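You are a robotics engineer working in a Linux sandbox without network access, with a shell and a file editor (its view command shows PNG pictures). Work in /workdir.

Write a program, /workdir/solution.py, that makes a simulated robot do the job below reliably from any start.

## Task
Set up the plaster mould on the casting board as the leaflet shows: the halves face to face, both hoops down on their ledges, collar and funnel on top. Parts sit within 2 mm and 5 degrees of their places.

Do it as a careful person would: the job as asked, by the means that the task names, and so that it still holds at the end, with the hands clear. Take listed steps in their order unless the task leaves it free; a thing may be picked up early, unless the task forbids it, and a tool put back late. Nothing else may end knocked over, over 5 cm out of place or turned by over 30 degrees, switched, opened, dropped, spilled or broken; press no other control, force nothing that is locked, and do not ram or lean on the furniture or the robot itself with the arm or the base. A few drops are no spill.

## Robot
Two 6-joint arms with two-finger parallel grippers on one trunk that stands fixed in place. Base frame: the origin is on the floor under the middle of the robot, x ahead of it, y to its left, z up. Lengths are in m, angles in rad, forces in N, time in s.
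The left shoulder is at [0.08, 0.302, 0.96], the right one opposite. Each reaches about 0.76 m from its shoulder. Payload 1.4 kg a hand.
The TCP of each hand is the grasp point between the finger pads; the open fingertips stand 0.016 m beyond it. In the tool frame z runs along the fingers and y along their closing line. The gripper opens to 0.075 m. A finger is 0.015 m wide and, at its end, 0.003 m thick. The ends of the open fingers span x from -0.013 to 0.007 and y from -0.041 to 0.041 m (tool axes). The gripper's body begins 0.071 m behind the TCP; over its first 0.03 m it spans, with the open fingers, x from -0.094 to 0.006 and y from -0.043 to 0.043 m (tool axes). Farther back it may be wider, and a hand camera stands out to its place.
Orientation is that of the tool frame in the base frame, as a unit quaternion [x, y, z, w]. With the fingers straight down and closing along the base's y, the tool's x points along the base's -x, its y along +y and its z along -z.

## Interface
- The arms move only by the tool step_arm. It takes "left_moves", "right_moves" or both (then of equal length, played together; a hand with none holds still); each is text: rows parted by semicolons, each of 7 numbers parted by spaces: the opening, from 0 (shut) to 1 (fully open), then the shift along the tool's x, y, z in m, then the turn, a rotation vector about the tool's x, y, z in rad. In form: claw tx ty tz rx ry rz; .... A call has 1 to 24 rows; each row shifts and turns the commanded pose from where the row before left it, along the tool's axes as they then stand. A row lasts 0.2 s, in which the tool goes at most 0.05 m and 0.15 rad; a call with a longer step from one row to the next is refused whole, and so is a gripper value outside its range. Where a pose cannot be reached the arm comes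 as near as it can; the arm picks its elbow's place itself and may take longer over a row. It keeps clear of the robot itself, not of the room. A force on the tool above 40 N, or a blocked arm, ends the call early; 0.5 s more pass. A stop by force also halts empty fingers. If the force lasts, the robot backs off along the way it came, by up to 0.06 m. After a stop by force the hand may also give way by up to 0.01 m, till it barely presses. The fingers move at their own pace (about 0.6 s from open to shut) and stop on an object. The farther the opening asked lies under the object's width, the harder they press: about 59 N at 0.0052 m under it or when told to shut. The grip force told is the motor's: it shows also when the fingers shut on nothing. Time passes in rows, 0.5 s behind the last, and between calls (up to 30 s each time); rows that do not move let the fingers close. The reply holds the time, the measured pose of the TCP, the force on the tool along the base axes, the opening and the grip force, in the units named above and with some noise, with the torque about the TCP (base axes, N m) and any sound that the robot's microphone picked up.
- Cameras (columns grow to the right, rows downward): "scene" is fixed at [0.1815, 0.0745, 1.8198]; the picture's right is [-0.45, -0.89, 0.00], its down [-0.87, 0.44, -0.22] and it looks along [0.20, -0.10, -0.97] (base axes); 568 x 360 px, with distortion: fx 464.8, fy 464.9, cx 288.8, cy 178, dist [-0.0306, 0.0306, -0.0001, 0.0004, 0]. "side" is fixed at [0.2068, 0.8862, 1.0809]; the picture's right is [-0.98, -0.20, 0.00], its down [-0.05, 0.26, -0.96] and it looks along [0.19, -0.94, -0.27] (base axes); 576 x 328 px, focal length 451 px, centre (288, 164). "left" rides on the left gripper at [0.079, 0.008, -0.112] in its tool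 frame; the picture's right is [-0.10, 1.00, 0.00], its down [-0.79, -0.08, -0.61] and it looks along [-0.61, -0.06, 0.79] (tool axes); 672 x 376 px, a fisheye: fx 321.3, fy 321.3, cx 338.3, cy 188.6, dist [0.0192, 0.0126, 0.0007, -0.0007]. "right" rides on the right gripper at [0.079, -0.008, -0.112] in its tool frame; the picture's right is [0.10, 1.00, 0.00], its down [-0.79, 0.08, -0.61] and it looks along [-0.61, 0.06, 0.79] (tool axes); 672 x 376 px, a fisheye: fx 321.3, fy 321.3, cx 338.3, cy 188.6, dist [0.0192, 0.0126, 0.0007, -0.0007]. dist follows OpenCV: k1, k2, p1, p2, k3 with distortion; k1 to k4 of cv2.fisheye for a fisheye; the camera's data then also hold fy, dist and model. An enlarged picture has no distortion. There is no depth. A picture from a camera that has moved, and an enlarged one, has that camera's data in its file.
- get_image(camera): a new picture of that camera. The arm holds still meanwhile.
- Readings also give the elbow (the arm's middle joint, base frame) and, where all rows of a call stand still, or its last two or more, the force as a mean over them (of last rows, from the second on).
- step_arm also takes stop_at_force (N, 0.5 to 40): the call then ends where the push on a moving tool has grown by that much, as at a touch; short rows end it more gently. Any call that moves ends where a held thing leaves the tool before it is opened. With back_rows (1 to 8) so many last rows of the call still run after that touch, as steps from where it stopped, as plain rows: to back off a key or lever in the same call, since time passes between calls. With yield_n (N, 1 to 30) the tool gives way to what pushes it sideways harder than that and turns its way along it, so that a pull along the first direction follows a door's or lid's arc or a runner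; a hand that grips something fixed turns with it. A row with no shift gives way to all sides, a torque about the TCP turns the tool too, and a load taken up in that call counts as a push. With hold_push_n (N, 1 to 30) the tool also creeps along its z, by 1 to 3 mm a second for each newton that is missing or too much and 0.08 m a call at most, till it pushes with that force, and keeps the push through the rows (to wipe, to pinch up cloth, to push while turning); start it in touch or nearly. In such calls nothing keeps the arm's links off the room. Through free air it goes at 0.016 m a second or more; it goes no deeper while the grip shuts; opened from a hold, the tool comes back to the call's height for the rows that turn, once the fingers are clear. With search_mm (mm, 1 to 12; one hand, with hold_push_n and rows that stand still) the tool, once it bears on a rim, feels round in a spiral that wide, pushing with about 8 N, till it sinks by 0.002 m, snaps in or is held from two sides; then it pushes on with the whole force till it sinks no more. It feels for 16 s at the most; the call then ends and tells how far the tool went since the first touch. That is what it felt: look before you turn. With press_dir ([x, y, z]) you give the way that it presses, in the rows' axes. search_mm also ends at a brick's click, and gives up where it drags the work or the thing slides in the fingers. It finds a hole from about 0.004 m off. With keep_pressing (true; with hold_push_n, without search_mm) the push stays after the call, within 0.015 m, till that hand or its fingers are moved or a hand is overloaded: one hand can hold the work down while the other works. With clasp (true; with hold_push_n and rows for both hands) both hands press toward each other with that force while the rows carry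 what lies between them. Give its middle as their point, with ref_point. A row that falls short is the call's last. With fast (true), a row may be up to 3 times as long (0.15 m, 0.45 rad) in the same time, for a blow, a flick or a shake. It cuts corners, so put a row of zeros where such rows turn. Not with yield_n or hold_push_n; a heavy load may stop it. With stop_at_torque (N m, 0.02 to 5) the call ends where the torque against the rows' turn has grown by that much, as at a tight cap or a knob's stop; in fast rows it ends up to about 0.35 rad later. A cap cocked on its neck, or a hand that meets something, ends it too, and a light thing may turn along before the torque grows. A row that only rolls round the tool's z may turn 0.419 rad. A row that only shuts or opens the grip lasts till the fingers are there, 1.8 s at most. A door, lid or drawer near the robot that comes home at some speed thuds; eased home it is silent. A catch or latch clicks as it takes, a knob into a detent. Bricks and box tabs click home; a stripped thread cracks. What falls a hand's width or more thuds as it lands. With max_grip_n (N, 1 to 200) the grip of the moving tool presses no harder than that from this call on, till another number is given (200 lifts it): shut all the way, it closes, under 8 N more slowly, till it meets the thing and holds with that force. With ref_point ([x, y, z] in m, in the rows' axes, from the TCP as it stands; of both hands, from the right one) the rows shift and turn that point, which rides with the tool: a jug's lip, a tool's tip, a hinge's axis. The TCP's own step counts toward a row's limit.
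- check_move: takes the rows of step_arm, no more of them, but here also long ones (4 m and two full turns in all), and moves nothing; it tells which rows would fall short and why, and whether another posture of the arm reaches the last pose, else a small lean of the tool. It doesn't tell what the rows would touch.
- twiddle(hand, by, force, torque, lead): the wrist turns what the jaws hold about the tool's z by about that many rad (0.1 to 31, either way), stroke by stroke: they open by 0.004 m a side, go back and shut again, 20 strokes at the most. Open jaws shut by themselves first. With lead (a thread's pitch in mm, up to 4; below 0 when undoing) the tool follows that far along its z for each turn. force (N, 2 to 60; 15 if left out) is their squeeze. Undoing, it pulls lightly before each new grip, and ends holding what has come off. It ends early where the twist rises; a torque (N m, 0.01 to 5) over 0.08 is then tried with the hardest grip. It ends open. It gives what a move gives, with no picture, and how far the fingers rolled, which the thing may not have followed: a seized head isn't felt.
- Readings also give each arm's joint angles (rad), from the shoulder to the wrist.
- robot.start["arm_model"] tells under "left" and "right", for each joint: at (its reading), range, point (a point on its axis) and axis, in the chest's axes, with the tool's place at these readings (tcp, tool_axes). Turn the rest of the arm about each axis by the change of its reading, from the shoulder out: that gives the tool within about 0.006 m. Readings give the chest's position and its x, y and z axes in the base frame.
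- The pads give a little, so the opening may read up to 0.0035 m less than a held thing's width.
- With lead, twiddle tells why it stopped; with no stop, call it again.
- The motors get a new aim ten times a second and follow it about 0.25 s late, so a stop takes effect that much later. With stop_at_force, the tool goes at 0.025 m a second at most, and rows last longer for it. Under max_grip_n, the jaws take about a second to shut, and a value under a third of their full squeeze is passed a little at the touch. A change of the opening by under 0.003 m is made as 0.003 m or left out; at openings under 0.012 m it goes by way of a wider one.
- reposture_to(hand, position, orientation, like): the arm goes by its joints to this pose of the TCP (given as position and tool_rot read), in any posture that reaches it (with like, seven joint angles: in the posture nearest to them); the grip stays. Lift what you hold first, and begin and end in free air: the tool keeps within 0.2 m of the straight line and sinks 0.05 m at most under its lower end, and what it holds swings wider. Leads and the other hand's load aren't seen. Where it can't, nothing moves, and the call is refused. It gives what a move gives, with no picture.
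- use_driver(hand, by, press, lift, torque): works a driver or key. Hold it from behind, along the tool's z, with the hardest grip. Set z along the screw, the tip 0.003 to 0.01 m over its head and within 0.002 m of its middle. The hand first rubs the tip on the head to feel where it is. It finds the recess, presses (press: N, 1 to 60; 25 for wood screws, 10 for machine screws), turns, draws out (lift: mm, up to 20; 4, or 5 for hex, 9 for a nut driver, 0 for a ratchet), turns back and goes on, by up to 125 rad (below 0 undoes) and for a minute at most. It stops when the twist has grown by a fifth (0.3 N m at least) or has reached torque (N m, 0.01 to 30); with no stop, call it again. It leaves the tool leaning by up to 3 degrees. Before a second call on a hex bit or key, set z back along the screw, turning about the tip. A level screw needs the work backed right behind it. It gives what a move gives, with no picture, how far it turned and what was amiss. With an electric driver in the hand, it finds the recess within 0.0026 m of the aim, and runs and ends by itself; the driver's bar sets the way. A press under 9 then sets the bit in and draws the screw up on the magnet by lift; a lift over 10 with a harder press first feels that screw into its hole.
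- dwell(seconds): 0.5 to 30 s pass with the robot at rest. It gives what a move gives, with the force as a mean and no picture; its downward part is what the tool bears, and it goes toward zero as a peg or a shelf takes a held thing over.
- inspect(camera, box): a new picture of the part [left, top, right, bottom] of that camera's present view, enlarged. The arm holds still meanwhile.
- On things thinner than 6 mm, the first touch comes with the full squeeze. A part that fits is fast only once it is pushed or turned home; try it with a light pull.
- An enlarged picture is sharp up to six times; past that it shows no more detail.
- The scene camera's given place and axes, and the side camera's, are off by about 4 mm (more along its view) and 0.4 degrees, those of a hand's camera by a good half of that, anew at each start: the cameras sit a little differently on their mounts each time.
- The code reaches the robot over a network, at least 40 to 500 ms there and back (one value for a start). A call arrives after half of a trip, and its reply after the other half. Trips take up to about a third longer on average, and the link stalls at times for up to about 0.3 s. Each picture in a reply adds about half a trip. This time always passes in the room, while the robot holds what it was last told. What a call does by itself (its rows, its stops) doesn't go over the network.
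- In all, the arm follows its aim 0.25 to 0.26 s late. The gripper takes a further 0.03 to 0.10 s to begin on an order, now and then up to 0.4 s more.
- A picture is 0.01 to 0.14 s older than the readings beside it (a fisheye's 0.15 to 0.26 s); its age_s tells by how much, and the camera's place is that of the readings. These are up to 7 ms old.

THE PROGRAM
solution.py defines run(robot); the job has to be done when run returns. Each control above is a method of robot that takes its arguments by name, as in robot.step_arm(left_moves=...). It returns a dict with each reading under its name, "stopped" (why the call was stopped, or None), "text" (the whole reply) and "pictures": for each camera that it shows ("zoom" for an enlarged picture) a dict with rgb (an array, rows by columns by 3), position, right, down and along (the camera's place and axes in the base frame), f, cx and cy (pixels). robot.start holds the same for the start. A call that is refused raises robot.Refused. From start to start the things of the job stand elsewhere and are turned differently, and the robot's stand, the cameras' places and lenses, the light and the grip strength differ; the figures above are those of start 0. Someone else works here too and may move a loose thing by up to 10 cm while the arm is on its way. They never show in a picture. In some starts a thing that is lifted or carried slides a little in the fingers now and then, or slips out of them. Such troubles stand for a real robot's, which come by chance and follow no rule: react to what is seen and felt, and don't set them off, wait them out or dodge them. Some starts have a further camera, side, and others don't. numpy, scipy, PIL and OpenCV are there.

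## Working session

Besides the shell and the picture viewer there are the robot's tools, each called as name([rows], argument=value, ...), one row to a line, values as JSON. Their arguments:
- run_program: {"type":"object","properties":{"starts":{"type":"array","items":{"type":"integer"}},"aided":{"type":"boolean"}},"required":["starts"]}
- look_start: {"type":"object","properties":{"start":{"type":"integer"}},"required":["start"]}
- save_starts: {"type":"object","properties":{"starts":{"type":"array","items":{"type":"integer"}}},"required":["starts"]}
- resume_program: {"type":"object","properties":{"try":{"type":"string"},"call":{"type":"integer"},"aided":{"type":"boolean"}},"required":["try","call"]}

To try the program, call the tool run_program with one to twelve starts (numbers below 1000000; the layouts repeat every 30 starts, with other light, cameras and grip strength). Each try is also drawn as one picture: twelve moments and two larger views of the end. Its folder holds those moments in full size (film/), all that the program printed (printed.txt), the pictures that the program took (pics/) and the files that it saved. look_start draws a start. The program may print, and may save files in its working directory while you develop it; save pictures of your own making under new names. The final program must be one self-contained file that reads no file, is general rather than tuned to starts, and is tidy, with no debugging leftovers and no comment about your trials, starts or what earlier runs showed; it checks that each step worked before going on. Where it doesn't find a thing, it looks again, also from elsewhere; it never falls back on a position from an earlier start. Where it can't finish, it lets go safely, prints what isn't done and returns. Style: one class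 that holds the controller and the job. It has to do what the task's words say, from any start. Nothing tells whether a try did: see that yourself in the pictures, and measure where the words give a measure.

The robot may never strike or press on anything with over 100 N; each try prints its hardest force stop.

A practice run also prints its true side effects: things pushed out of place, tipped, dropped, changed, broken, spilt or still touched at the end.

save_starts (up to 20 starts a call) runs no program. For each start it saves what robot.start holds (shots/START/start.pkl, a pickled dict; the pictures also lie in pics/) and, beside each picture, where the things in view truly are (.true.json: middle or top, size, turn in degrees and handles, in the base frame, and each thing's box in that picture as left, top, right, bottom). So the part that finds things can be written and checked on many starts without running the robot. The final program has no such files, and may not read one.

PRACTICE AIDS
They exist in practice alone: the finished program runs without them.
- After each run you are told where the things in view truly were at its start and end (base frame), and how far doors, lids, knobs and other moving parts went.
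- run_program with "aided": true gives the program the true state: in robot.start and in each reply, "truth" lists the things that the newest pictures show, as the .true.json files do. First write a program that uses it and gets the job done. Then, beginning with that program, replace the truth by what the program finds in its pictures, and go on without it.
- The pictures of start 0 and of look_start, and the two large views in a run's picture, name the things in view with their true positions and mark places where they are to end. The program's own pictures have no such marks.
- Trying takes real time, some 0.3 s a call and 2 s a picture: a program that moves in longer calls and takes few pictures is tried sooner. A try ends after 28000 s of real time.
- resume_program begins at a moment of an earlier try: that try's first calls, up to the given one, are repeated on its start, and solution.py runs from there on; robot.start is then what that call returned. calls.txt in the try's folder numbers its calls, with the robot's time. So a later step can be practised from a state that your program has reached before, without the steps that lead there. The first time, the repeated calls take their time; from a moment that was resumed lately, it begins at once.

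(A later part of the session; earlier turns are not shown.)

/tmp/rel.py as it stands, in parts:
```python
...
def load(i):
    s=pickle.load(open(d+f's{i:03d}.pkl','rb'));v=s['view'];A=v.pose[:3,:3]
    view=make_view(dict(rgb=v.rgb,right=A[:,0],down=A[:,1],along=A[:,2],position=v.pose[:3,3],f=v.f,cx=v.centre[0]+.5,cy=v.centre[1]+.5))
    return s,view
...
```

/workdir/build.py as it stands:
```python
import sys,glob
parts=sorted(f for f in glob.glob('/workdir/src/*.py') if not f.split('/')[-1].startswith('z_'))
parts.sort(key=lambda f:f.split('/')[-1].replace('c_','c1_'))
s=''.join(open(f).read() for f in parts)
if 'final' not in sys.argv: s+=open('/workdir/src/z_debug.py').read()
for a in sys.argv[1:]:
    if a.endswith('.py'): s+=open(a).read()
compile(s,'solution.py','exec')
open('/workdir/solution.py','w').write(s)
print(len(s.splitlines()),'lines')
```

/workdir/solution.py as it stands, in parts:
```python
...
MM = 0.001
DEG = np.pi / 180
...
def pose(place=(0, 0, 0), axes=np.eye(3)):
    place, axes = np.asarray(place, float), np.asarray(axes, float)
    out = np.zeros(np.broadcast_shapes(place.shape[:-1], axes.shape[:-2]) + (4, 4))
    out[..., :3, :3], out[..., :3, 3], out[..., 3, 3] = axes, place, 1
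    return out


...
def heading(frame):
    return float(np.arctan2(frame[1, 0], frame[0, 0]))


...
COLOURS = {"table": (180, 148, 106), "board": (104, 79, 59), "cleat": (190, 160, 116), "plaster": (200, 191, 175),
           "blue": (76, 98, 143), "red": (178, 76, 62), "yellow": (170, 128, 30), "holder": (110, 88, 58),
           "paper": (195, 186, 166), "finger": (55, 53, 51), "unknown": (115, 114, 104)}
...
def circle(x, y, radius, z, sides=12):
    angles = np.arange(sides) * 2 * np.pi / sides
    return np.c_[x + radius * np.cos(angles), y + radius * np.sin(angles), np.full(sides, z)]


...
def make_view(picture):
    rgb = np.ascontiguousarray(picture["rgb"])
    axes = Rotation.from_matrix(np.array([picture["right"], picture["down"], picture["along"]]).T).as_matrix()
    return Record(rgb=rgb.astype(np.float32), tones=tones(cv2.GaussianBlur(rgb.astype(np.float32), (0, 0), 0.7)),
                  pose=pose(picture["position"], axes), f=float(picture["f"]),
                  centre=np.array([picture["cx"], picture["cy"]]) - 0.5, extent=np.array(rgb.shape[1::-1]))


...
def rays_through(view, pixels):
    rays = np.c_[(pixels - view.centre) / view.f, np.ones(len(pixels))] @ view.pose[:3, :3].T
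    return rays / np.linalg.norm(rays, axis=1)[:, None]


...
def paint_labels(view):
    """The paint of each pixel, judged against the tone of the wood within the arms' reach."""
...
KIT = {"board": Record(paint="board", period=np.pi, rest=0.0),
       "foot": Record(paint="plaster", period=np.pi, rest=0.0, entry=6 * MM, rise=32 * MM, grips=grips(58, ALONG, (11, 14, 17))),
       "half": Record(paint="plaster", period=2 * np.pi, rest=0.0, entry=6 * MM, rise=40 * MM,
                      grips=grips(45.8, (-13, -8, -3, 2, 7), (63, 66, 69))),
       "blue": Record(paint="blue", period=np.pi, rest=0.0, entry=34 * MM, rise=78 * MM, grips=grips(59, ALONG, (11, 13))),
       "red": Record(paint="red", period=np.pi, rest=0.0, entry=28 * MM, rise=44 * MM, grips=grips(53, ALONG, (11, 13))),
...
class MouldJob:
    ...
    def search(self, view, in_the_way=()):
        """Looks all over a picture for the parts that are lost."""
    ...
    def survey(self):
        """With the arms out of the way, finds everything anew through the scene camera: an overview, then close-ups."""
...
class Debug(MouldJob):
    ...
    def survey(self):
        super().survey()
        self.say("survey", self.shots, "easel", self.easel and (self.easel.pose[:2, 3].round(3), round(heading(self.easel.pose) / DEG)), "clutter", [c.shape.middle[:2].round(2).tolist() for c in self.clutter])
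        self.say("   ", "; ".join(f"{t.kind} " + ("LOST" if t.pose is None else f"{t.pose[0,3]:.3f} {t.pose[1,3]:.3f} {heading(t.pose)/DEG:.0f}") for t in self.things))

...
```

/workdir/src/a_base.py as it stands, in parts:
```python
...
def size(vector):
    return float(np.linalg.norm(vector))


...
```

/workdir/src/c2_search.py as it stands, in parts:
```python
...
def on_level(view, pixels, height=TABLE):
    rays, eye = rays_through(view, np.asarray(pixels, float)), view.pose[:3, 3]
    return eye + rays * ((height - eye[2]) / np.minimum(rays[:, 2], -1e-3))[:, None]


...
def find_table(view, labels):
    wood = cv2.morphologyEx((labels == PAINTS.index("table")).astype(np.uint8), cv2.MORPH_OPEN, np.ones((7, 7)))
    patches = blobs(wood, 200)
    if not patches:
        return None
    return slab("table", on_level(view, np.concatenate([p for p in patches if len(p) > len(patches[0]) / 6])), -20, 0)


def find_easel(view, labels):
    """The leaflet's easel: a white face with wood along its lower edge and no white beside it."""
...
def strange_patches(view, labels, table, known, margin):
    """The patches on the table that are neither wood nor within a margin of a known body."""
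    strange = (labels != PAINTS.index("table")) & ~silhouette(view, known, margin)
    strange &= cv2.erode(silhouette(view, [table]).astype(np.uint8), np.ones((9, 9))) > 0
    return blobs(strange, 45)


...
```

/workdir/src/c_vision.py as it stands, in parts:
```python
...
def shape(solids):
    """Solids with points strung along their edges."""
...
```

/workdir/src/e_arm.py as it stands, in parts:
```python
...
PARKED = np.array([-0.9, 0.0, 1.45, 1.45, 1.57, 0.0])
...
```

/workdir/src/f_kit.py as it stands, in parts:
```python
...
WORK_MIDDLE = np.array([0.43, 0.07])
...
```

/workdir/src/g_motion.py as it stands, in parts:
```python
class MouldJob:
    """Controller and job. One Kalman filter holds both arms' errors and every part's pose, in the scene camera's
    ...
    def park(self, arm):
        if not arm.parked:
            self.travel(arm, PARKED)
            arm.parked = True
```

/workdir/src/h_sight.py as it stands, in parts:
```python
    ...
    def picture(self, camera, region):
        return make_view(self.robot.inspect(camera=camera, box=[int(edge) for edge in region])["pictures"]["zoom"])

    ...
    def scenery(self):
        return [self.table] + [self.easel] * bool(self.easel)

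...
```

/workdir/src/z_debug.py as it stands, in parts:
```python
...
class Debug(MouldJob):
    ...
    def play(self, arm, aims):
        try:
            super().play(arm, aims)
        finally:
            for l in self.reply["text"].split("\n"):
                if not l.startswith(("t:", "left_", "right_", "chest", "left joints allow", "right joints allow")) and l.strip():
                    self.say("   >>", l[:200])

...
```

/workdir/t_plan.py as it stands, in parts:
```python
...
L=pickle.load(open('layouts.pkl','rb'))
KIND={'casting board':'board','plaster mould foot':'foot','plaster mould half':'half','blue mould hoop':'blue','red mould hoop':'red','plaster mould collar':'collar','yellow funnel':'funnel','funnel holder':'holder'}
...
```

View /tmp/a.png

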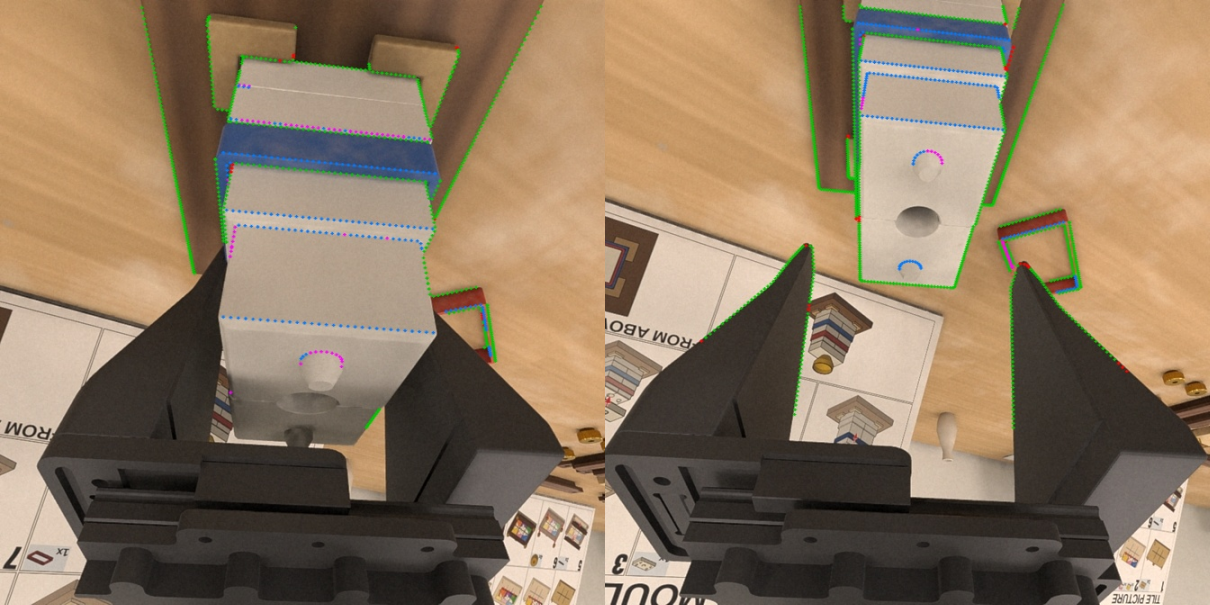

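```bash
cd /workdir && cat > /tmp/fun.py <<'E'
import sys,pickle,json,glob
sys.path.insert(0,'/workdir')
from solution import *
d='runs/011_start14/pics/'
def pic(f):
    j=json.load(open(f));j['rgb']=cv2.imread(f[:-4]+'png')[:,:,::-1];return j
fs=sorted(glob.glob(d+'*_zoom.json'))[:10]
ims=[]
for f in fs:
    v=make_view(pic(f));lab=paint_labels(v)
    a=v.rgb[:,:,::-1].astype(np.uint8);b=np.array(list(COLOURS.values()),np.uint8)[lab][:,:,::-1]
    ims.append(np.vstack([cv2.resize(a,(240,200)),cv2.resize(b,(240,200))]));print(f,v.extent,v.f)
cv2.imwrite('/tmp/a.png',np.vstack([np.hstack(ims[:5]),np.hstack(ims[5:10])]))
E
python3 /tmp/fun.py
```

```text
runs/011_start14/pics/004_zoom.json [568 357] 338.1
runs/011_start14/pics/005_zoom.json [568 357] 1455.6
runs/011_start14/pics/006_zoom.json [568 357] 1972.9
runs/011_start14/pics/007_zoom.json [568 357] 1970.3
runs/011_start14/pics/008_zoom.json [568 357] 1967.7
runs/011_start14/pics/009_zoom.json [568 357] 1967.7
runs/011_start14/pics/010_zoom.json [568 357] 1967.7
runs/011_start14/pics/012_zoom.json [568 357] 1954.7
runs/011_start14/pics/013_zoom.json [568 357] 2119.1
runs/011_start14/pics/014_zoom.json [568 357] 1957.3
```

View /tmp/a.png

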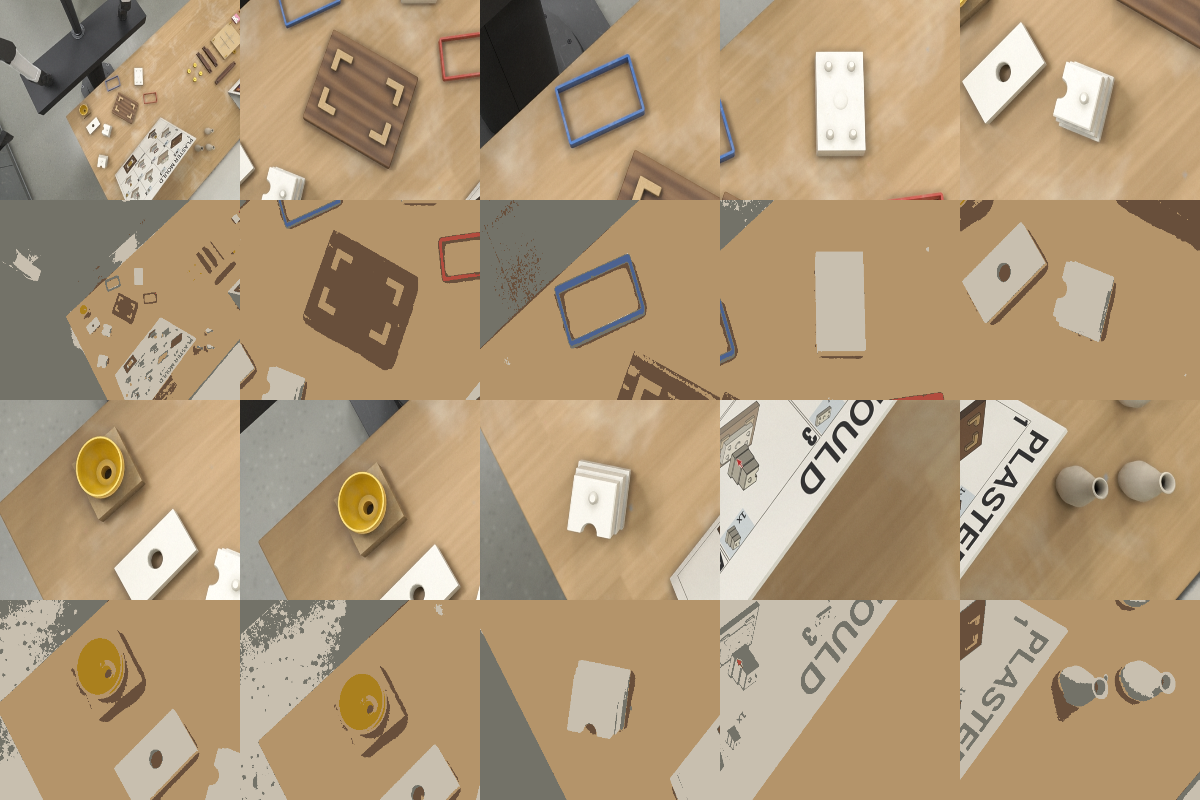

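```bash
cd /workdir && cat > exp/survey.py <<'E'


def run(robot):
    self = MouldJob(robot)
    for arm in self.arms:
        self.park(arm) if False else self.play(arm, list(np.linspace(arm.aim, PARKED, 12)[1:]))
    whole = self.robot.start["pictures"]["scene"]
    extent = np.array(whole["rgb"].shape[1::-1])
    overview = self.picture("scene", [0, 0, *extent])
    labels = paint_labels(overview)
    self.table, self.easel = find_table(overview, labels), find_easel(overview, labels)
    patches = strange_patches(overview, labels, self.table, self.scenery()[1:], 4)
    n = 0
    for patch in sorted(patches, key=lambda p: size(on_level(overview, [p.mean(0)])[0, :2] - WORK_MIDDLE)):
        spot = on_level(overview, [patch.mean(0)])[0]
        if size(spot[:2] - WORK_MIDDLE) > 0.55 or n >= 12:
            continue
        n += 1
        corners = (np.array([patch.min(0), patch.max(0)]) - overview.centre) * whole["f"] / overview.f + [whole["cx"], whole["cy"]]
        half = np.maximum(np.ptp(corners, axis=0) / 2 + 14, 31)
        self.picture("scene", np.clip([corners.mean(0) - half, corners.mean(0) + half], 0, extent).ravel())
E
python3 build.py final exp/survey.py
```

```text
1434 lines
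```

run_program(starts=[30,31,32,33,34,35,36,37,38,39,40,41])

```text
start 30: the program ran to its end; ended at 10 s after 12 calls; force stops 0; side effects: none; picture: runs/014_start30/film.png
truly, at the start (base frame, m): casting board middle [0.44, 0.13, 0.763], turned -90.0 degrees; plaster mould foot middle [0.302, 0.095, 0.763], turned -19.0 degrees; plaster mould half middle [0.555, 0.213, 0.793], turned 57.0 degrees; plaster mould half middle [0.556, -0.019, 0.793], turned -53.0 degrees; blue mould hoop middle [0.308, 0.292, 0.757], turned -67.0 degrees; red mould hoop middle [0.565, 0.351, 0.757], turned -82.0 degrees; plaster mould collar middle [0.427, -0.03, 0.76], turned 154.0 degrees; yellow funnel middle [0.299, -0.016, 0.781], turned -105.0 degrees; funnel holder middle [0.299, -0.016, 0.76], turned -105.0 degrees
truly, at the end (base frame, m): casting board middle [0.44, 0.13, 0.763], turned -90.0 degrees; plaster mould foot middle [0.302, 0.095, 0.763], turned -19.0 degrees; plaster mould half middle [0.555, 0.213, 0.793], turned 57.0 degrees; plaster mould half middle [0.556, -0.019, 0.793], turned -53.0 degrees; blue mould hoop middle [0.308, 0.292, 0.757], turned -67.0 degrees; red mould hoop middle [0.565, 0.351, 0.757], turned -82.0 degrees; plaster mould collar middle [0.427, -0.03, 0.76], turned 154.0 degrees; yellow funnel middle [0.299, -0.016, 0.781], turned -105.0 degrees

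start 31: the program ran to its end; ended at 9 s after 11 calls; force stops 0; side effects: none; picture: runs/014_start31/film.png
truly, at the start (base frame, m): casting board middle [0.475, 0.056, 0.763], turned -44.0 degrees; plaster mould foot middle [0.217, 0.155, 0.763], turned 121.0 degrees; plaster mould half middle [0.34, 0.026, 0.793], turned 122.0 degrees; plaster mould half middle [0.631, 0.071, 0.793], turned -151.0 degrees; blue mould hoop middle [0.354, 0.161, 0.757], turned -37.0 degrees; red mould hoop middle [0.45, 0.232, 0.757], turned 27.0 degrees; plaster mould collar middle [0.576, -0.155, 0.76], turned 70.0 degrees; yellow funnel middle [0.456, -0.08, 0.781], turned -37.0 degrees; funnel holder middle [0.456, -0.08, 0.76], turned -37.0 degrees; plaster mould leaflet middle [0.668, 0.285, 0.883], turned -42.0 degrees; brass thumb nut middle [0.179, 0.556, 0.757], turned 135.0 degrees
truly, at the end (base frame, m): casting board middle [0.475, 0.056, 0.763], turned -44.0 degrees; plaster mould foot middle [0.217, 0.155, 0.763], turned 121.0 degrees; plaster mould half middle [0.34, 0.026, 0.793], turned 122.0 degrees; plaster mould half middle [0.631, 0.071, 0.793], turned -151.0 degrees; blue mould hoop middle [0.354, 0.161, 0.757], turned -37.0 degrees; red mould hoop middle [0.45, 0.232, 0.757], turned 27.0 degrees; plaster mould collar middle [0.576, -0.155, 0.76], turned 70.0 degrees; yellow funnel middle [0.456, -0.08, 0.781], turned -37.0 degrees; brass thumb nut middle [0.179, 0.556, 0.757], turned 135.0 degrees; brass thumb nut middle [0.221, 0.599, 0.757], turned 135.0 degrees; short frame rail middle [0.111, 0.667, 0.757], turned -135.0 degrees; short frame rail middle [0.066, 0.712, 0.757], turned 45.0 degrees; unfired bud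 vase middle [0.488, 0.686, 0.788], turned -45.0 degrees; long frame rail middle [0.151, 0.815, 0.757], turned 135.0 degrees

start 32: the program ran to its end; ended at 10 s after 12 calls; force stops 0; side effects: none; picture: runs/014_start32/film.png
truly, at the start (base frame, m): casting board middle [0.487, 0.174, 0.763], turned -89.0 degrees; plaster mould foot middle [0.356, 0.103, 0.763], turned -129.0 degrees; plaster mould half middle [0.546, 0.025, 0.793], turned -33.0 degrees; plaster mould half middle [0.516, -0.09, 0.793], turned -62.0 degrees; blue mould hoop middle [0.531, 0.403, 0.757], turned 11.0 degrees; red mould hoop middle [0.605, 0.183, 0.757], turned -92.0 degrees; plaster mould collar middle [0.389, -0.118, 0.76], turned -74.0 degrees; yellow funnel middle [0.363, -0.017, 0.781], turned -96.0 degrees; funnel holder middle [0.363, -0.017, 0.76], turned -96.0 degrees
truly, at the end (base frame, m): casting board middle [0.487, 0.174, 0.763], turned -89.0 degrees; plaster mould foot middle [0.356, 0.103, 0.763], turned -129.0 degrees; plaster mould half middle [0.546, 0.025, 0.793], turned -33.0 degrees; plaster mould half middle [0.516, -0.09, 0.793], turned -62.0 degrees; blue mould hoop middle [0.531, 0.403, 0.757], turned 11.0 degrees; red mould hoop middle [0.605, 0.183, 0.757], turned -92.0 degrees; plaster mould collar middle [0.389, -0.118, 0.76], turned -74.0 degrees; yellow funnel middle [0.363, -0.017, 0.781], turned -96.0 degrees

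start 33: the program ran to its end; ended at 17 s after 15 calls; force stops 0; side effects: none; picture: runs/014_start33/film.png
truly, at the start (base frame, m): casting board middle [0.482, -0.064, 0.763], turned 15.0 degrees; plaster mould foot middle [0.351, 0.171, 0.763], turned 41.0 degrees; plaster mould half middle [0.547, -0.2, 0.793], turned 84.0 degrees; plaster mould half middle [0.626, -0.26, 0.793], turned 19.0 degrees; blue mould hoop middle [0.484, 0.134, 0.757], turned -67.0 degrees; red mould hoop middle [0.605, 0.105, 0.757], turned -157.0 degrees; plaster mould collar middle [0.454, -0.209, 0.76], turned -122.0 degrees; yellow funnel middle [0.349, -0.228, 0.781], turned -99.0 degrees; funnel holder middle [0.349, -0.228, 0.76], turned -99.0 degrees
truly, at the end (base frame, m): casting board middle [0.482, -0.064, 0.763], turned 15.0 degrees; plaster mould foot middle [0.351, 0.171, 0.763], turned 41.0 degrees; plaster mould half middle [0.547, -0.2, 0.793], turned 84.0 degrees; plaster mould half middle [0.626, -0.26, 0.793], turned 19.0 degrees; blue mould hoop middle [0.484, 0.134, 0.757], turned -67.0 degrees; red mould hoop middle [0.605, 0.105, 0.757], turned -157.0 degrees; plaster mould collar middle [0.454, -0.209, 0.76], turned -122.0 degrees; yellow funnel middle [0.349, -0.228, 0.781], turned -99.0 degrees; funnel holder middle [0.349, -0.228, 0.76], turned -99.0 degrees

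start 34: the program ran to its end; ended at 11 s after 12 calls; force stops 0; side effects: none; picture: runs/014_start34/film.png
truly, at the start (base frame, m): casting board middle [0.548, 0.007, 0.763], turned -167.0 degrees; plaster mould foot middle [0.362, 0.182, 0.763], turned -138.0 degrees; plaster mould half middle [0.456, -0.137, 0.793], turned 171.0 degrees; plaster mould half middle [0.588, -0.163, 0.793], turned -37.0 degrees; blue mould hoop middle [0.526, 0.161, 0.757], turned -91.0 degrees; red mould hoop middle [0.587, 0.357, 0.757], turned -169.0 degrees; plaster mould collar middle [0.35, 0.077, 0.76], turned 7.0 degrees; yellow funnel middle [0.398, -0.012, 0.781], turned -104.0 degrees; funnel holder middle [0.398, -0.012, 0.76], turned -104.0 degrees
truly, at the end (base frame, m): casting board middle [0.548, 0.007, 0.763], turned -167.0 degrees; plaster mould foot middle [0.362, 0.182, 0.763], turned -138.0 degrees; plaster mould half middle [0.456, -0.137, 0.793], turned 171.0 degrees; plaster mould half middle [0.588, -0.163, 0.793], turned -37.0 degrees; blue mould hoop middle [0.526, 0.161, 0.757], turned -91.0 degrees; red mould hoop middle [0.587, 0.357, 0.757], turned -169.0 degrees; plaster mould collar middle [0.35, 0.077, 0.76], turned 7.0 degrees; yellow funnel middle [0.398, -0.012, 0.781], turned -104.0 degrees

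start 35: the program ran to its end; ended at 11 s after 12 calls; force stops 0; side effects: none; picture: runs/014_start35/film.png
truly, at the start (base frame, m): casting board middle [0.589, -0.026, 0.763], turned 31.0 degrees; plaster mould foot middle [0.414, 0.038, 0.763], turned -36.0 degrees; plaster mould half middle [0.388, -0.221, 0.793], turned 56.0 degrees; plaster mould half middle [0.687, -0.174, 0.793], turned -93.0 degrees; blue mould hoop middle [0.52, 0.24, 0.757], turned 87.0 degrees; red mould hoop middle [0.635, 0.14, 0.757], turned 117.0 degrees; plaster mould collar middle [0.488, -0.214, 0.76], turned -131.0 degrees; yellow funnel middle [0.442, -0.069, 0.781], turned -79.0 degrees; funnel holder middle [0.442, -0.069, 0.76], turned -79.0 degrees
truly, at the end (base frame, m): casting board middle [0.589, -0.026, 0.763], turned 31.0 degrees; plaster mould foot middle [0.414, 0.038, 0.763], turned -36.0 degrees; plaster mould half middle [0.388, -0.221, 0.793], turned 56.0 degrees; plaster mould half middle [0.687, -0.174, 0.793], turned -93.0 degrees; blue mould hoop middle [0.52, 0.24, 0.757], turned 87.0 degrees; red mould hoop middle [0.635, 0.14, 0.757], turned 117.0 degrees; plaster mould collar middle [0.488, -0.214, 0.76], turned -131.0 degrees; yellow funnel middle [0.442, -0.069, 0.781], turned -79.0 degrees

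start 36: the program ran to its end; ended at 12 s after 13 calls; force stops 0; side effects: none; picture: runs/014_start36/film.png
truly, at the start (base frame, m): casting board middle [0.486, 0.052, 0.763], turned -89.0 degrees; plaster mould foot middle [0.641, 0.11, 0.763], turned -93.0 degrees; plaster mould half middle [0.35, 0.044, 0.793], turned -101.0 degrees; plaster mould half middle [0.588, -0.076, 0.793], turned 99.0 degrees; blue mould hoop middle [0.378, 0.2, 0.757], turned -89.0 degrees; red mould hoop middle [0.564, 0.345, 0.757], turned 5.0 degrees; plaster mould collar middle [0.489, -0.156, 0.76], turned 104.0 degrees; yellow funnel middle [0.355, -0.06, 0.781], turned -71.0 degrees; funnel holder middle [0.355, -0.06, 0.76], turned -71.0 degrees
truly, at the end (base frame, m): casting board middle [0.486, 0.052, 0.763], turned -89.0 degrees; plaster mould foot middle [0.641, 0.11, 0.763], turned -93.0 degrees; plaster mould half middle [0.35, 0.044, 0.793], turned -101.0 degrees; plaster mould half middle [0.588, -0.076, 0.793], turned 99.0 degrees; blue mould hoop middle [0.378, 0.2, 0.757], turned -89.0 degrees; red mould hoop middle [0.564, 0.345, 0.757], turned 5.0 degrees; plaster mould collar middle [0.489, -0.156, 0.76], turned 104.0 degrees; yellow funnel middle [0.355, -0.06, 0.781], turned -71.0 degrees

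start 37: the program ran to its end; ended at 9 s after 11 calls; force stops 0; side effects: none; picture: runs/014_start37/film.png
truly, at the start (base frame, m): casting board middle [0.463, 0.024, 0.763], turned 17.0 degrees; plaster mould foot middle [0.523, 0.316, 0.763], turned 4.0 degrees; plaster mould half middle [0.66, -0.098, 0.793], turned 113.0 degrees; plaster mould half middle [0.396, -0.192, 0.793], turned 130.0 degrees; blue mould hoop middle [0.444, 0.177, 0.757], turned 128.0 degrees; red mould hoop middle [0.562, 0.176, 0.757], turned 113.0 degrees; plaster mould collar middle [0.54, -0.163, 0.76], turned 123.0 degrees; yellow funnel middle [0.433, -0.108, 0.781], turned -86.0 degrees; funnel holder middle [0.433, -0.108, 0.76], turned -86.0 degrees
truly, at the end (base frame, m): casting board middle [0.463, 0.024, 0.763], turned 17.0 degrees; plaster mould foot middle [0.523, 0.316, 0.763], turned 4.0 degrees; plaster mould half middle [0.66, -0.098, 0.793], turned 113.0 degrees; plaster mould half middle [0.396, -0.192, 0.793], turned 130.0 degrees; blue mould hoop middle [0.444, 0.177, 0.757], turned 128.0 degrees; red mould hoop middle [0.562, 0.176, 0.757], turned 113.0 degrees; plaster mould collar middle [0.54, -0.163, 0.76], turned 123.0 degrees; yellow funnel middle [0.433, -0.108, 0.781], turned -86.0 degrees

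start 38: the program ran to its end; ended at 15 s after 13 calls; force stops 0; side effects: none; picture: runs/014_start38/film.png
truly, at the start (base frame, m): casting board middle [0.498, 0.066, 0.763], turned -86.0 degrees; plaster mould foot middle [0.38, 0.277, 0.763], turned -72.0 degrees; plaster mould half middle [0.61, 0.074, 0.793], turned 8.0 degrees; plaster mould half middle [0.535, -0.143, 0.793], turned -158.0 degrees; blue mould hoop middle [0.486, 0.334, 0.757], turned 106.0 degrees; red mould hoop middle [0.6, 0.259, 0.757], turned -90.0 degrees; plaster mould collar middle [0.397, -0.146, 0.76], turned 178.0 degrees; yellow funnel middle [0.375, 0.075, 0.781], turned -56.0 degrees; funnel holder middle [0.375, 0.075, 0.76], turned -56.0 degrees
truly, at the end (base frame, m): casting board middle [0.498, 0.066, 0.763], turned -86.0 degrees; plaster mould foot middle [0.38, 0.277, 0.763], turned -72.0 degrees; plaster mould half middle [0.61, 0.074, 0.793], turned 8.0 degrees; plaster mould half middle [0.535, -0.143, 0.793], turned -158.0 degrees; blue mould hoop middle [0.486, 0.334, 0.757], turned 106.0 degrees; red mould hoop middle [0.6, 0.259, 0.757], turned -90.0 degrees; plaster mould collar middle [0.397, -0.146, 0.76], turned 178.0 degrees; yellow funnel middle [0.375, 0.075, 0.781], turned -56.0 degrees

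start 39: the program ran to its end; ended at 10 s after 12 calls; force stops 0; side effects: none; picture: runs/014_start39/film.png
truly, at the start (base frame, m): casting board middle [0.396, 0.02, 0.763], turned -1.0 degrees; plaster mould foot middle [0.383, 0.23, 0.763], turned 103.0 degrees; plaster mould half middle [0.548, -0.075, 0.793], turned 117.0 degrees; plaster mould half middle [0.477, -0.21, 0.793], turned 109.0 degrees; blue mould hoop middle [0.524, 0.178, 0.757], turned -54.0 degrees; red mould hoop middle [0.565, 0.326, 0.757], turned 44.0 degrees; plaster mould collar middle [0.365, -0.197, 0.76], turned 17.0 degrees; yellow funnel middle [0.366, -0.1, 0.781], turned -114.0 degrees; funnel holder middle [0.366, -0.1, 0.76], turned -114.0 degrees
truly, at the end (base frame, m): casting board middle [0.396, 0.02, 0.763], turned -1.0 degrees; plaster mould foot middle [0.383, 0.23, 0.763], turned 103.0 degrees; plaster mould half middle [0.548, -0.075, 0.793], turned 117.0 degrees; plaster mould half middle [0.477, -0.21, 0.793], turned 109.0 degrees; blue mould hoop middle [0.524, 0.178, 0.757], turned -54.0 degrees; red mould hoop middle [0.565, 0.326, 0.757], turned 44.0 degrees; plaster mould collar middle [0.365, -0.197, 0.76], turned 17.0 degrees; yellow funnel middle [0.366, -0.1, 0.781], turned -114.0 degrees

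start 40: the program ran to its end; ended at 8 s after 12 calls; force stops 0; side effects: none; picture: runs/014_start40/film.png
truly, at the start (base frame, m): casting board middle [0.478, 0.03, 0.763], turned -123.0 degrees; plaster mould foot middle [0.317, 0.213, 0.763], turned -147.0 degrees; plaster mould half middle [0.509, -0.159, 0.793], turned -129.0 degrees; plaster mould half middle [0.31, -0.016, 0.793], turned -32.0 degrees; blue mould hoop middle [0.424, 0.21, 0.757], turned -91.0 degrees; red mould hoop middle [0.527, 0.193, 0.757], turned 75.0 degrees; plaster mould collar middle [0.399, -0.2, 0.76], turned 176.0 degrees; yellow funnel middle [0.298, -0.12, 0.781], turned -102.0 degrees; funnel holder middle [0.298, -0.12, 0.76], turned -102.0 degrees; plaster mould leaflet middle [0.725, -0.023, 0.883], turned -90.0 degrees
truly, at the end (base frame, m): casting board middle [0.478, 0.03, 0.763], turned -123.0 degrees; plaster mould foot middle [0.317, 0.213, 0.763], turned -147.0 degrees; plaster mould half middle [0.509, -0.159, 0.793], turned -129.0 degrees; plaster mould half middle [0.31, -0.016, 0.793], turned -32.0 degrees; blue mould hoop middle [0.424, 0.21, 0.757], turned -91.0 degrees; red mould hoop middle [0.527, 0.193, 0.757], turned 75.0 degrees; plaster mould collar middle [0.399, -0.2, 0.76], turned 176.0 degrees; yellow funnel middle [0.298, -0.12, 0.781], turned -102.0 degrees

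start 41: the program ran to its end; ended at 11 s after 12 calls; force stops 0; side effects: none; picture: runs/014_start41/film.png
truly, at the start (base frame, m): casting board middle [0.427, -0.021, 0.763], turned -89.0 degrees; plaster mould foot middle [0.298, 0.027, 0.763], turned -7.0 degrees; plaster mould half middle [0.542, -0.046, 0.793], turned -1.0 degrees; plaster mould half middle [0.429, -0.2, 0.793], turned -51.0 degrees; blue mould hoop middle [0.394, 0.139, 0.757], turned 146.0 degrees; red mould hoop middle [0.519, 0.123, 0.757], turned -135.0 degrees; plaster mould collar middle [0.313, -0.254, 0.76], turned -24.0 degrees; yellow funnel middle [0.331, -0.162, 0.781], turned -104.0 degrees; funnel holder middle [0.331, -0.162, 0.76], turned -104.0 degrees; plaster mould leaflet middle [0.693, -0.096, 0.883], turned -89.0 degrees
truly, at the end (base frame, m): casting board middle [0.427, -0.021, 0.763], turned -89.0 degrees; plaster mould foot middle [0.298, 0.027, 0.763], turned -7.0 degrees; plaster mould half middle [0.542, -0.046, 0.793], turned -1.0 degrees; plaster mould half middle [0.429, -0.2, 0.793], turned -51.0 degrees; blue mould hoop middle [0.394, 0.139, 0.757], turned 146.0 degrees; red mould hoop middle [0.519, 0.123, 0.757], turned -135.0 degrees; plaster mould collar middle [0.313, -0.254, 0.76], turned -24.0 degrees; yellow funnel middle [0.331, -0.162, 0.781], turned -104.0 degrees
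```

```bash
cd /workdir && cat > t_survey.py <<'E'
import sys,pickle,json,glob,time,re
from solution import *
from t_plan import L,KIND
def pic(f):
    j=json.load(open(f));j['rgb']=cv2.imread(f[:-4]+'png')[:,:,::-1];return j
class Replay(MouldJob):
    def __init__(self,d):
        st=dict(pickle.load(open('shots/0/start.pkl','rb')));st['pictures']={'scene':pic(d+'/pics/000_scene.json')}
        super().__init__(Record(start=st))
        self.saved=[pic(f) for f in sorted(glob.glob(d+'/pics/*_zoom.json'))];self.n=0;self.log=[]
    def park(self,arm): pass
    def picture(self,camera,region):
        w=self.robot.start['pictures']['scene'];self.n+=1
        if region[2]-region[0]>500: return make_view(self.saved[0])
        c=(np.array(region).reshape(2,2).mean(0)-[w['cx'],w['cy']])/w['f']
        ray=np.array(w['along'])+c[0]*np.array(w['right'])+c[1]*np.array(w['down']);ray/=size(ray)
        vs=[make_view(p) for p in self.saved[1:]]
        return max(vs,key=lambda v:rays_through(v,np.array([v.extent/2]))[0]@ray)
    def fit_group(self,view,group,frame,others):
        f=super().fit_group(view,group,frame,others);self.log.append((self.n,group[0].thing.kind,f));return f
for d in sys.argv[1:]:
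    if d=='-v': continue
    s=int(re.search(r'start(\d+)',d)[1]);job=Replay(d);t=time.time();job.survey();out=[];E=[]
    for th in job.things:
        if th.pose is None: out.append(th.kind+' LOST');continue
        tr=min((x for x in L[s%30] if KIND.get(x['name'])==th.kind),key=lambda x:size(th.pose[:2,3]-x['centre'][:2]))
        p=KIT[th.kind].period/DEG;dy=(heading(th.pose)/DEG-tr['yaw']+p/2)%p-p/2
        E.append((th.kind,(th.pose[:2,3]-tr['centre'][:2])/MM,dy*(th.kind!='funnel')))
    m=np.median([e[1] for e in E],0)
    out+=[f'{k} {(e-m).round(1)} {dy:.0f}' for k,e,dy in E if size(e-m)>3.5 or abs(dy)>3]
    sup={}
    for n,k,f in job.log: sup[k]=max(sup.get(k,0),f.support)
    print(s,f'{time.time()-t:.1f}s pics {job.n} shift',m.round(0),'clutter',[c.shape.middle[:2].round(2).tolist() for c in job.clutter if size(c.shape.middle[:2]-WORK_MIDDLE)<.45],out,{k:round(float(v),2) for k,v in sup.items() if v<.85},flush=True)
    if '-v' in sys.argv:
        for n,k,f in job.log: print('    ',n,k,f.frame[:2,3].round(3),round(heading(f.frame)/DEG),round(f.support,2),f.count,round(f.quality,2))
E
python3 build.py; OMP_NUM_THREADS=1 python3 t_survey.py runs/011_start14 runs/014_*
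```

```text
1509 lines
14 12.5s pics 10 shift [ 1. -3.] clutter [[0.28, -0.21], [0.32, -0.21]] ['holder LOST', 'funnel LOST'] {'funnel': 0.6}
30 6.9s pics 8 shift [ 8. -4.] clutter [[0.31, -0.01], [0.3, -0.05]] ['holder LOST', 'funnel LOST'] {'funnel': 0.61}
31 7.0s pics 7 shift [ 1. -2.] clutter [] [] {'funnel': 0.78, 'holder': 0.56}
32 9.1s pics 7 shift [-4.  2.] clutter [] [] {'funnel': 0.77, 'holder': 0.62}
33 10.8s pics 12 shift [-7. -4.] clutter [[0.61, 0.47]] ['holder LOST'] {'board': 0.83, 'holder': 0.27}
34 7.8s pics 6 shift [-0.  0.] clutter [] ['collar [-6.1 -0.7] -0'] {'funnel': 0.72, 'holder': 0.49, 'blue': 0.83, 'board': 0.67}
35 7.9s pics 8 shift [ 2. -3.] clutter [] [] {'funnel': 0.64, 'holder': 0.63}
36 6.8s pics 8 shift [-9.  2.] clutter [[0.33, -0.07], [0.36, -0.05], [0.31, 0.48]] ['holder LOST', 'funnel LOST'] {'funnel': 0.59}
37 13.0s pics 7 shift [3. 5.] clutter [[0.47, 0.03]] ['board LOST', 'holder [4.  2.4] 8'] {'board': 0.31, 'funnel': 0.8, 'holder': 0.43}
38 11.6s pics 11 shift [2. 3.] clutter [[0.36, 0.08], [0.39, 0.09], [0.39, 0.05]] ['holder LOST', 'funnel LOST'] {'funnel': 0.56, 'holder': 0.64}
39 7.2s pics 8 shift [ 2. -0.] clutter [] [] {'funnel': 0.8, 'holder': 0.78}
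40 8.7s pics 9 shift [ 3. -5.] clutter [[0.28, -0.14], [0.31, -0.12]] ['holder LOST', 'funnel LOST'] {'board': 0.84, 'funnel': 0.78}
41 6.6s pics 7 shift [1. 6.] clutter [] ['holder LOST'] {'board': 0.76, 'funnel': 0.64, 'holder': 0.32}
```

```bash
cd /workdir && cat > t_show.py <<'E'
import sys
names=sys.argv[1].split(',');runs=sys.argv[2:];sys.argv=sys.argv[:1]
from t_survey import *
import solution
ims=[]
old=solution.fit
def spy(*a,**k):
    r=old(*a,**k);spy.last=r;return r
solution.fit=spy
class Show(Replay):
    def fit_group(self,view,group,frame,others):
        f=super().fit_group(view,group,frame,others);f.r=spy.last;f.view=view;return f
for item in runs:
    d,kind=item.split(':');job=Show('runs/'+d);job.survey()
    c=[f for n,k,f in job.log if k==kind]
    f=max(c,key=lambda f:f.quality);e=f.r.edges;print(d,kind,f.support,f.count,f.whole)
    im=cv2.resize(f.view.rgb[:,:,::-1].astype(np.uint8),None,fx=2,fy=2,interpolation=cv2.INTER_CUBIC)
    for u,ok,o in zip(e.pixels,e.found,e.outline):
        cv2.circle(im,tuple(np.round((u*2+.5)*8).astype(int)),10,((0,200,0) if o else (255,120,0)) if ok else ((0,0,255) if o else (255,0,255)),-1,cv2.LINE_AA,3)
    m=e.pixels.mean(0)*2;w=max(np.ptp(e.pixels,axis=0).max()*2+60,300)
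    ims.append(cv2.resize(cv2.getRectSubPix(im,(int(w),int(w)),tuple(m)),(400,400),interpolation=cv2.INTER_AREA))
while len(ims)%3: ims.append(ims[0]*0)
cv2.imwrite('/tmp/a.png',np.vstack([np.hstack(ims[i:i+3]) for i in range(0,len(ims),3)]))
E
OMP_NUM_THREADS=1 python3 t_show.py x 011_start14:funnel 014_start36:funnel 014_start38:funnel 014_start37:board 014_start34:board 014_start34:collar 014_start33:holder 014_start41:holder 014_start41:board
```

```text
011_start14 funnel 0.5966386554621849 116 True
014_start36 funnel 0.591304347826087 112 True
014_start38 funnel 0.5603448275862069 113 True
014_start37 board 0.30584192439862545 288 True
014_start34 board 0.6678445229681979 280 True
014_start34 collar 0.9256198347107438 118 True
014_start33 holder 0.2727272727272727 85 True
014_start41 holder 0.31654676258992803 136 True
014_start41 board 0.7567567567567568 256 True
```

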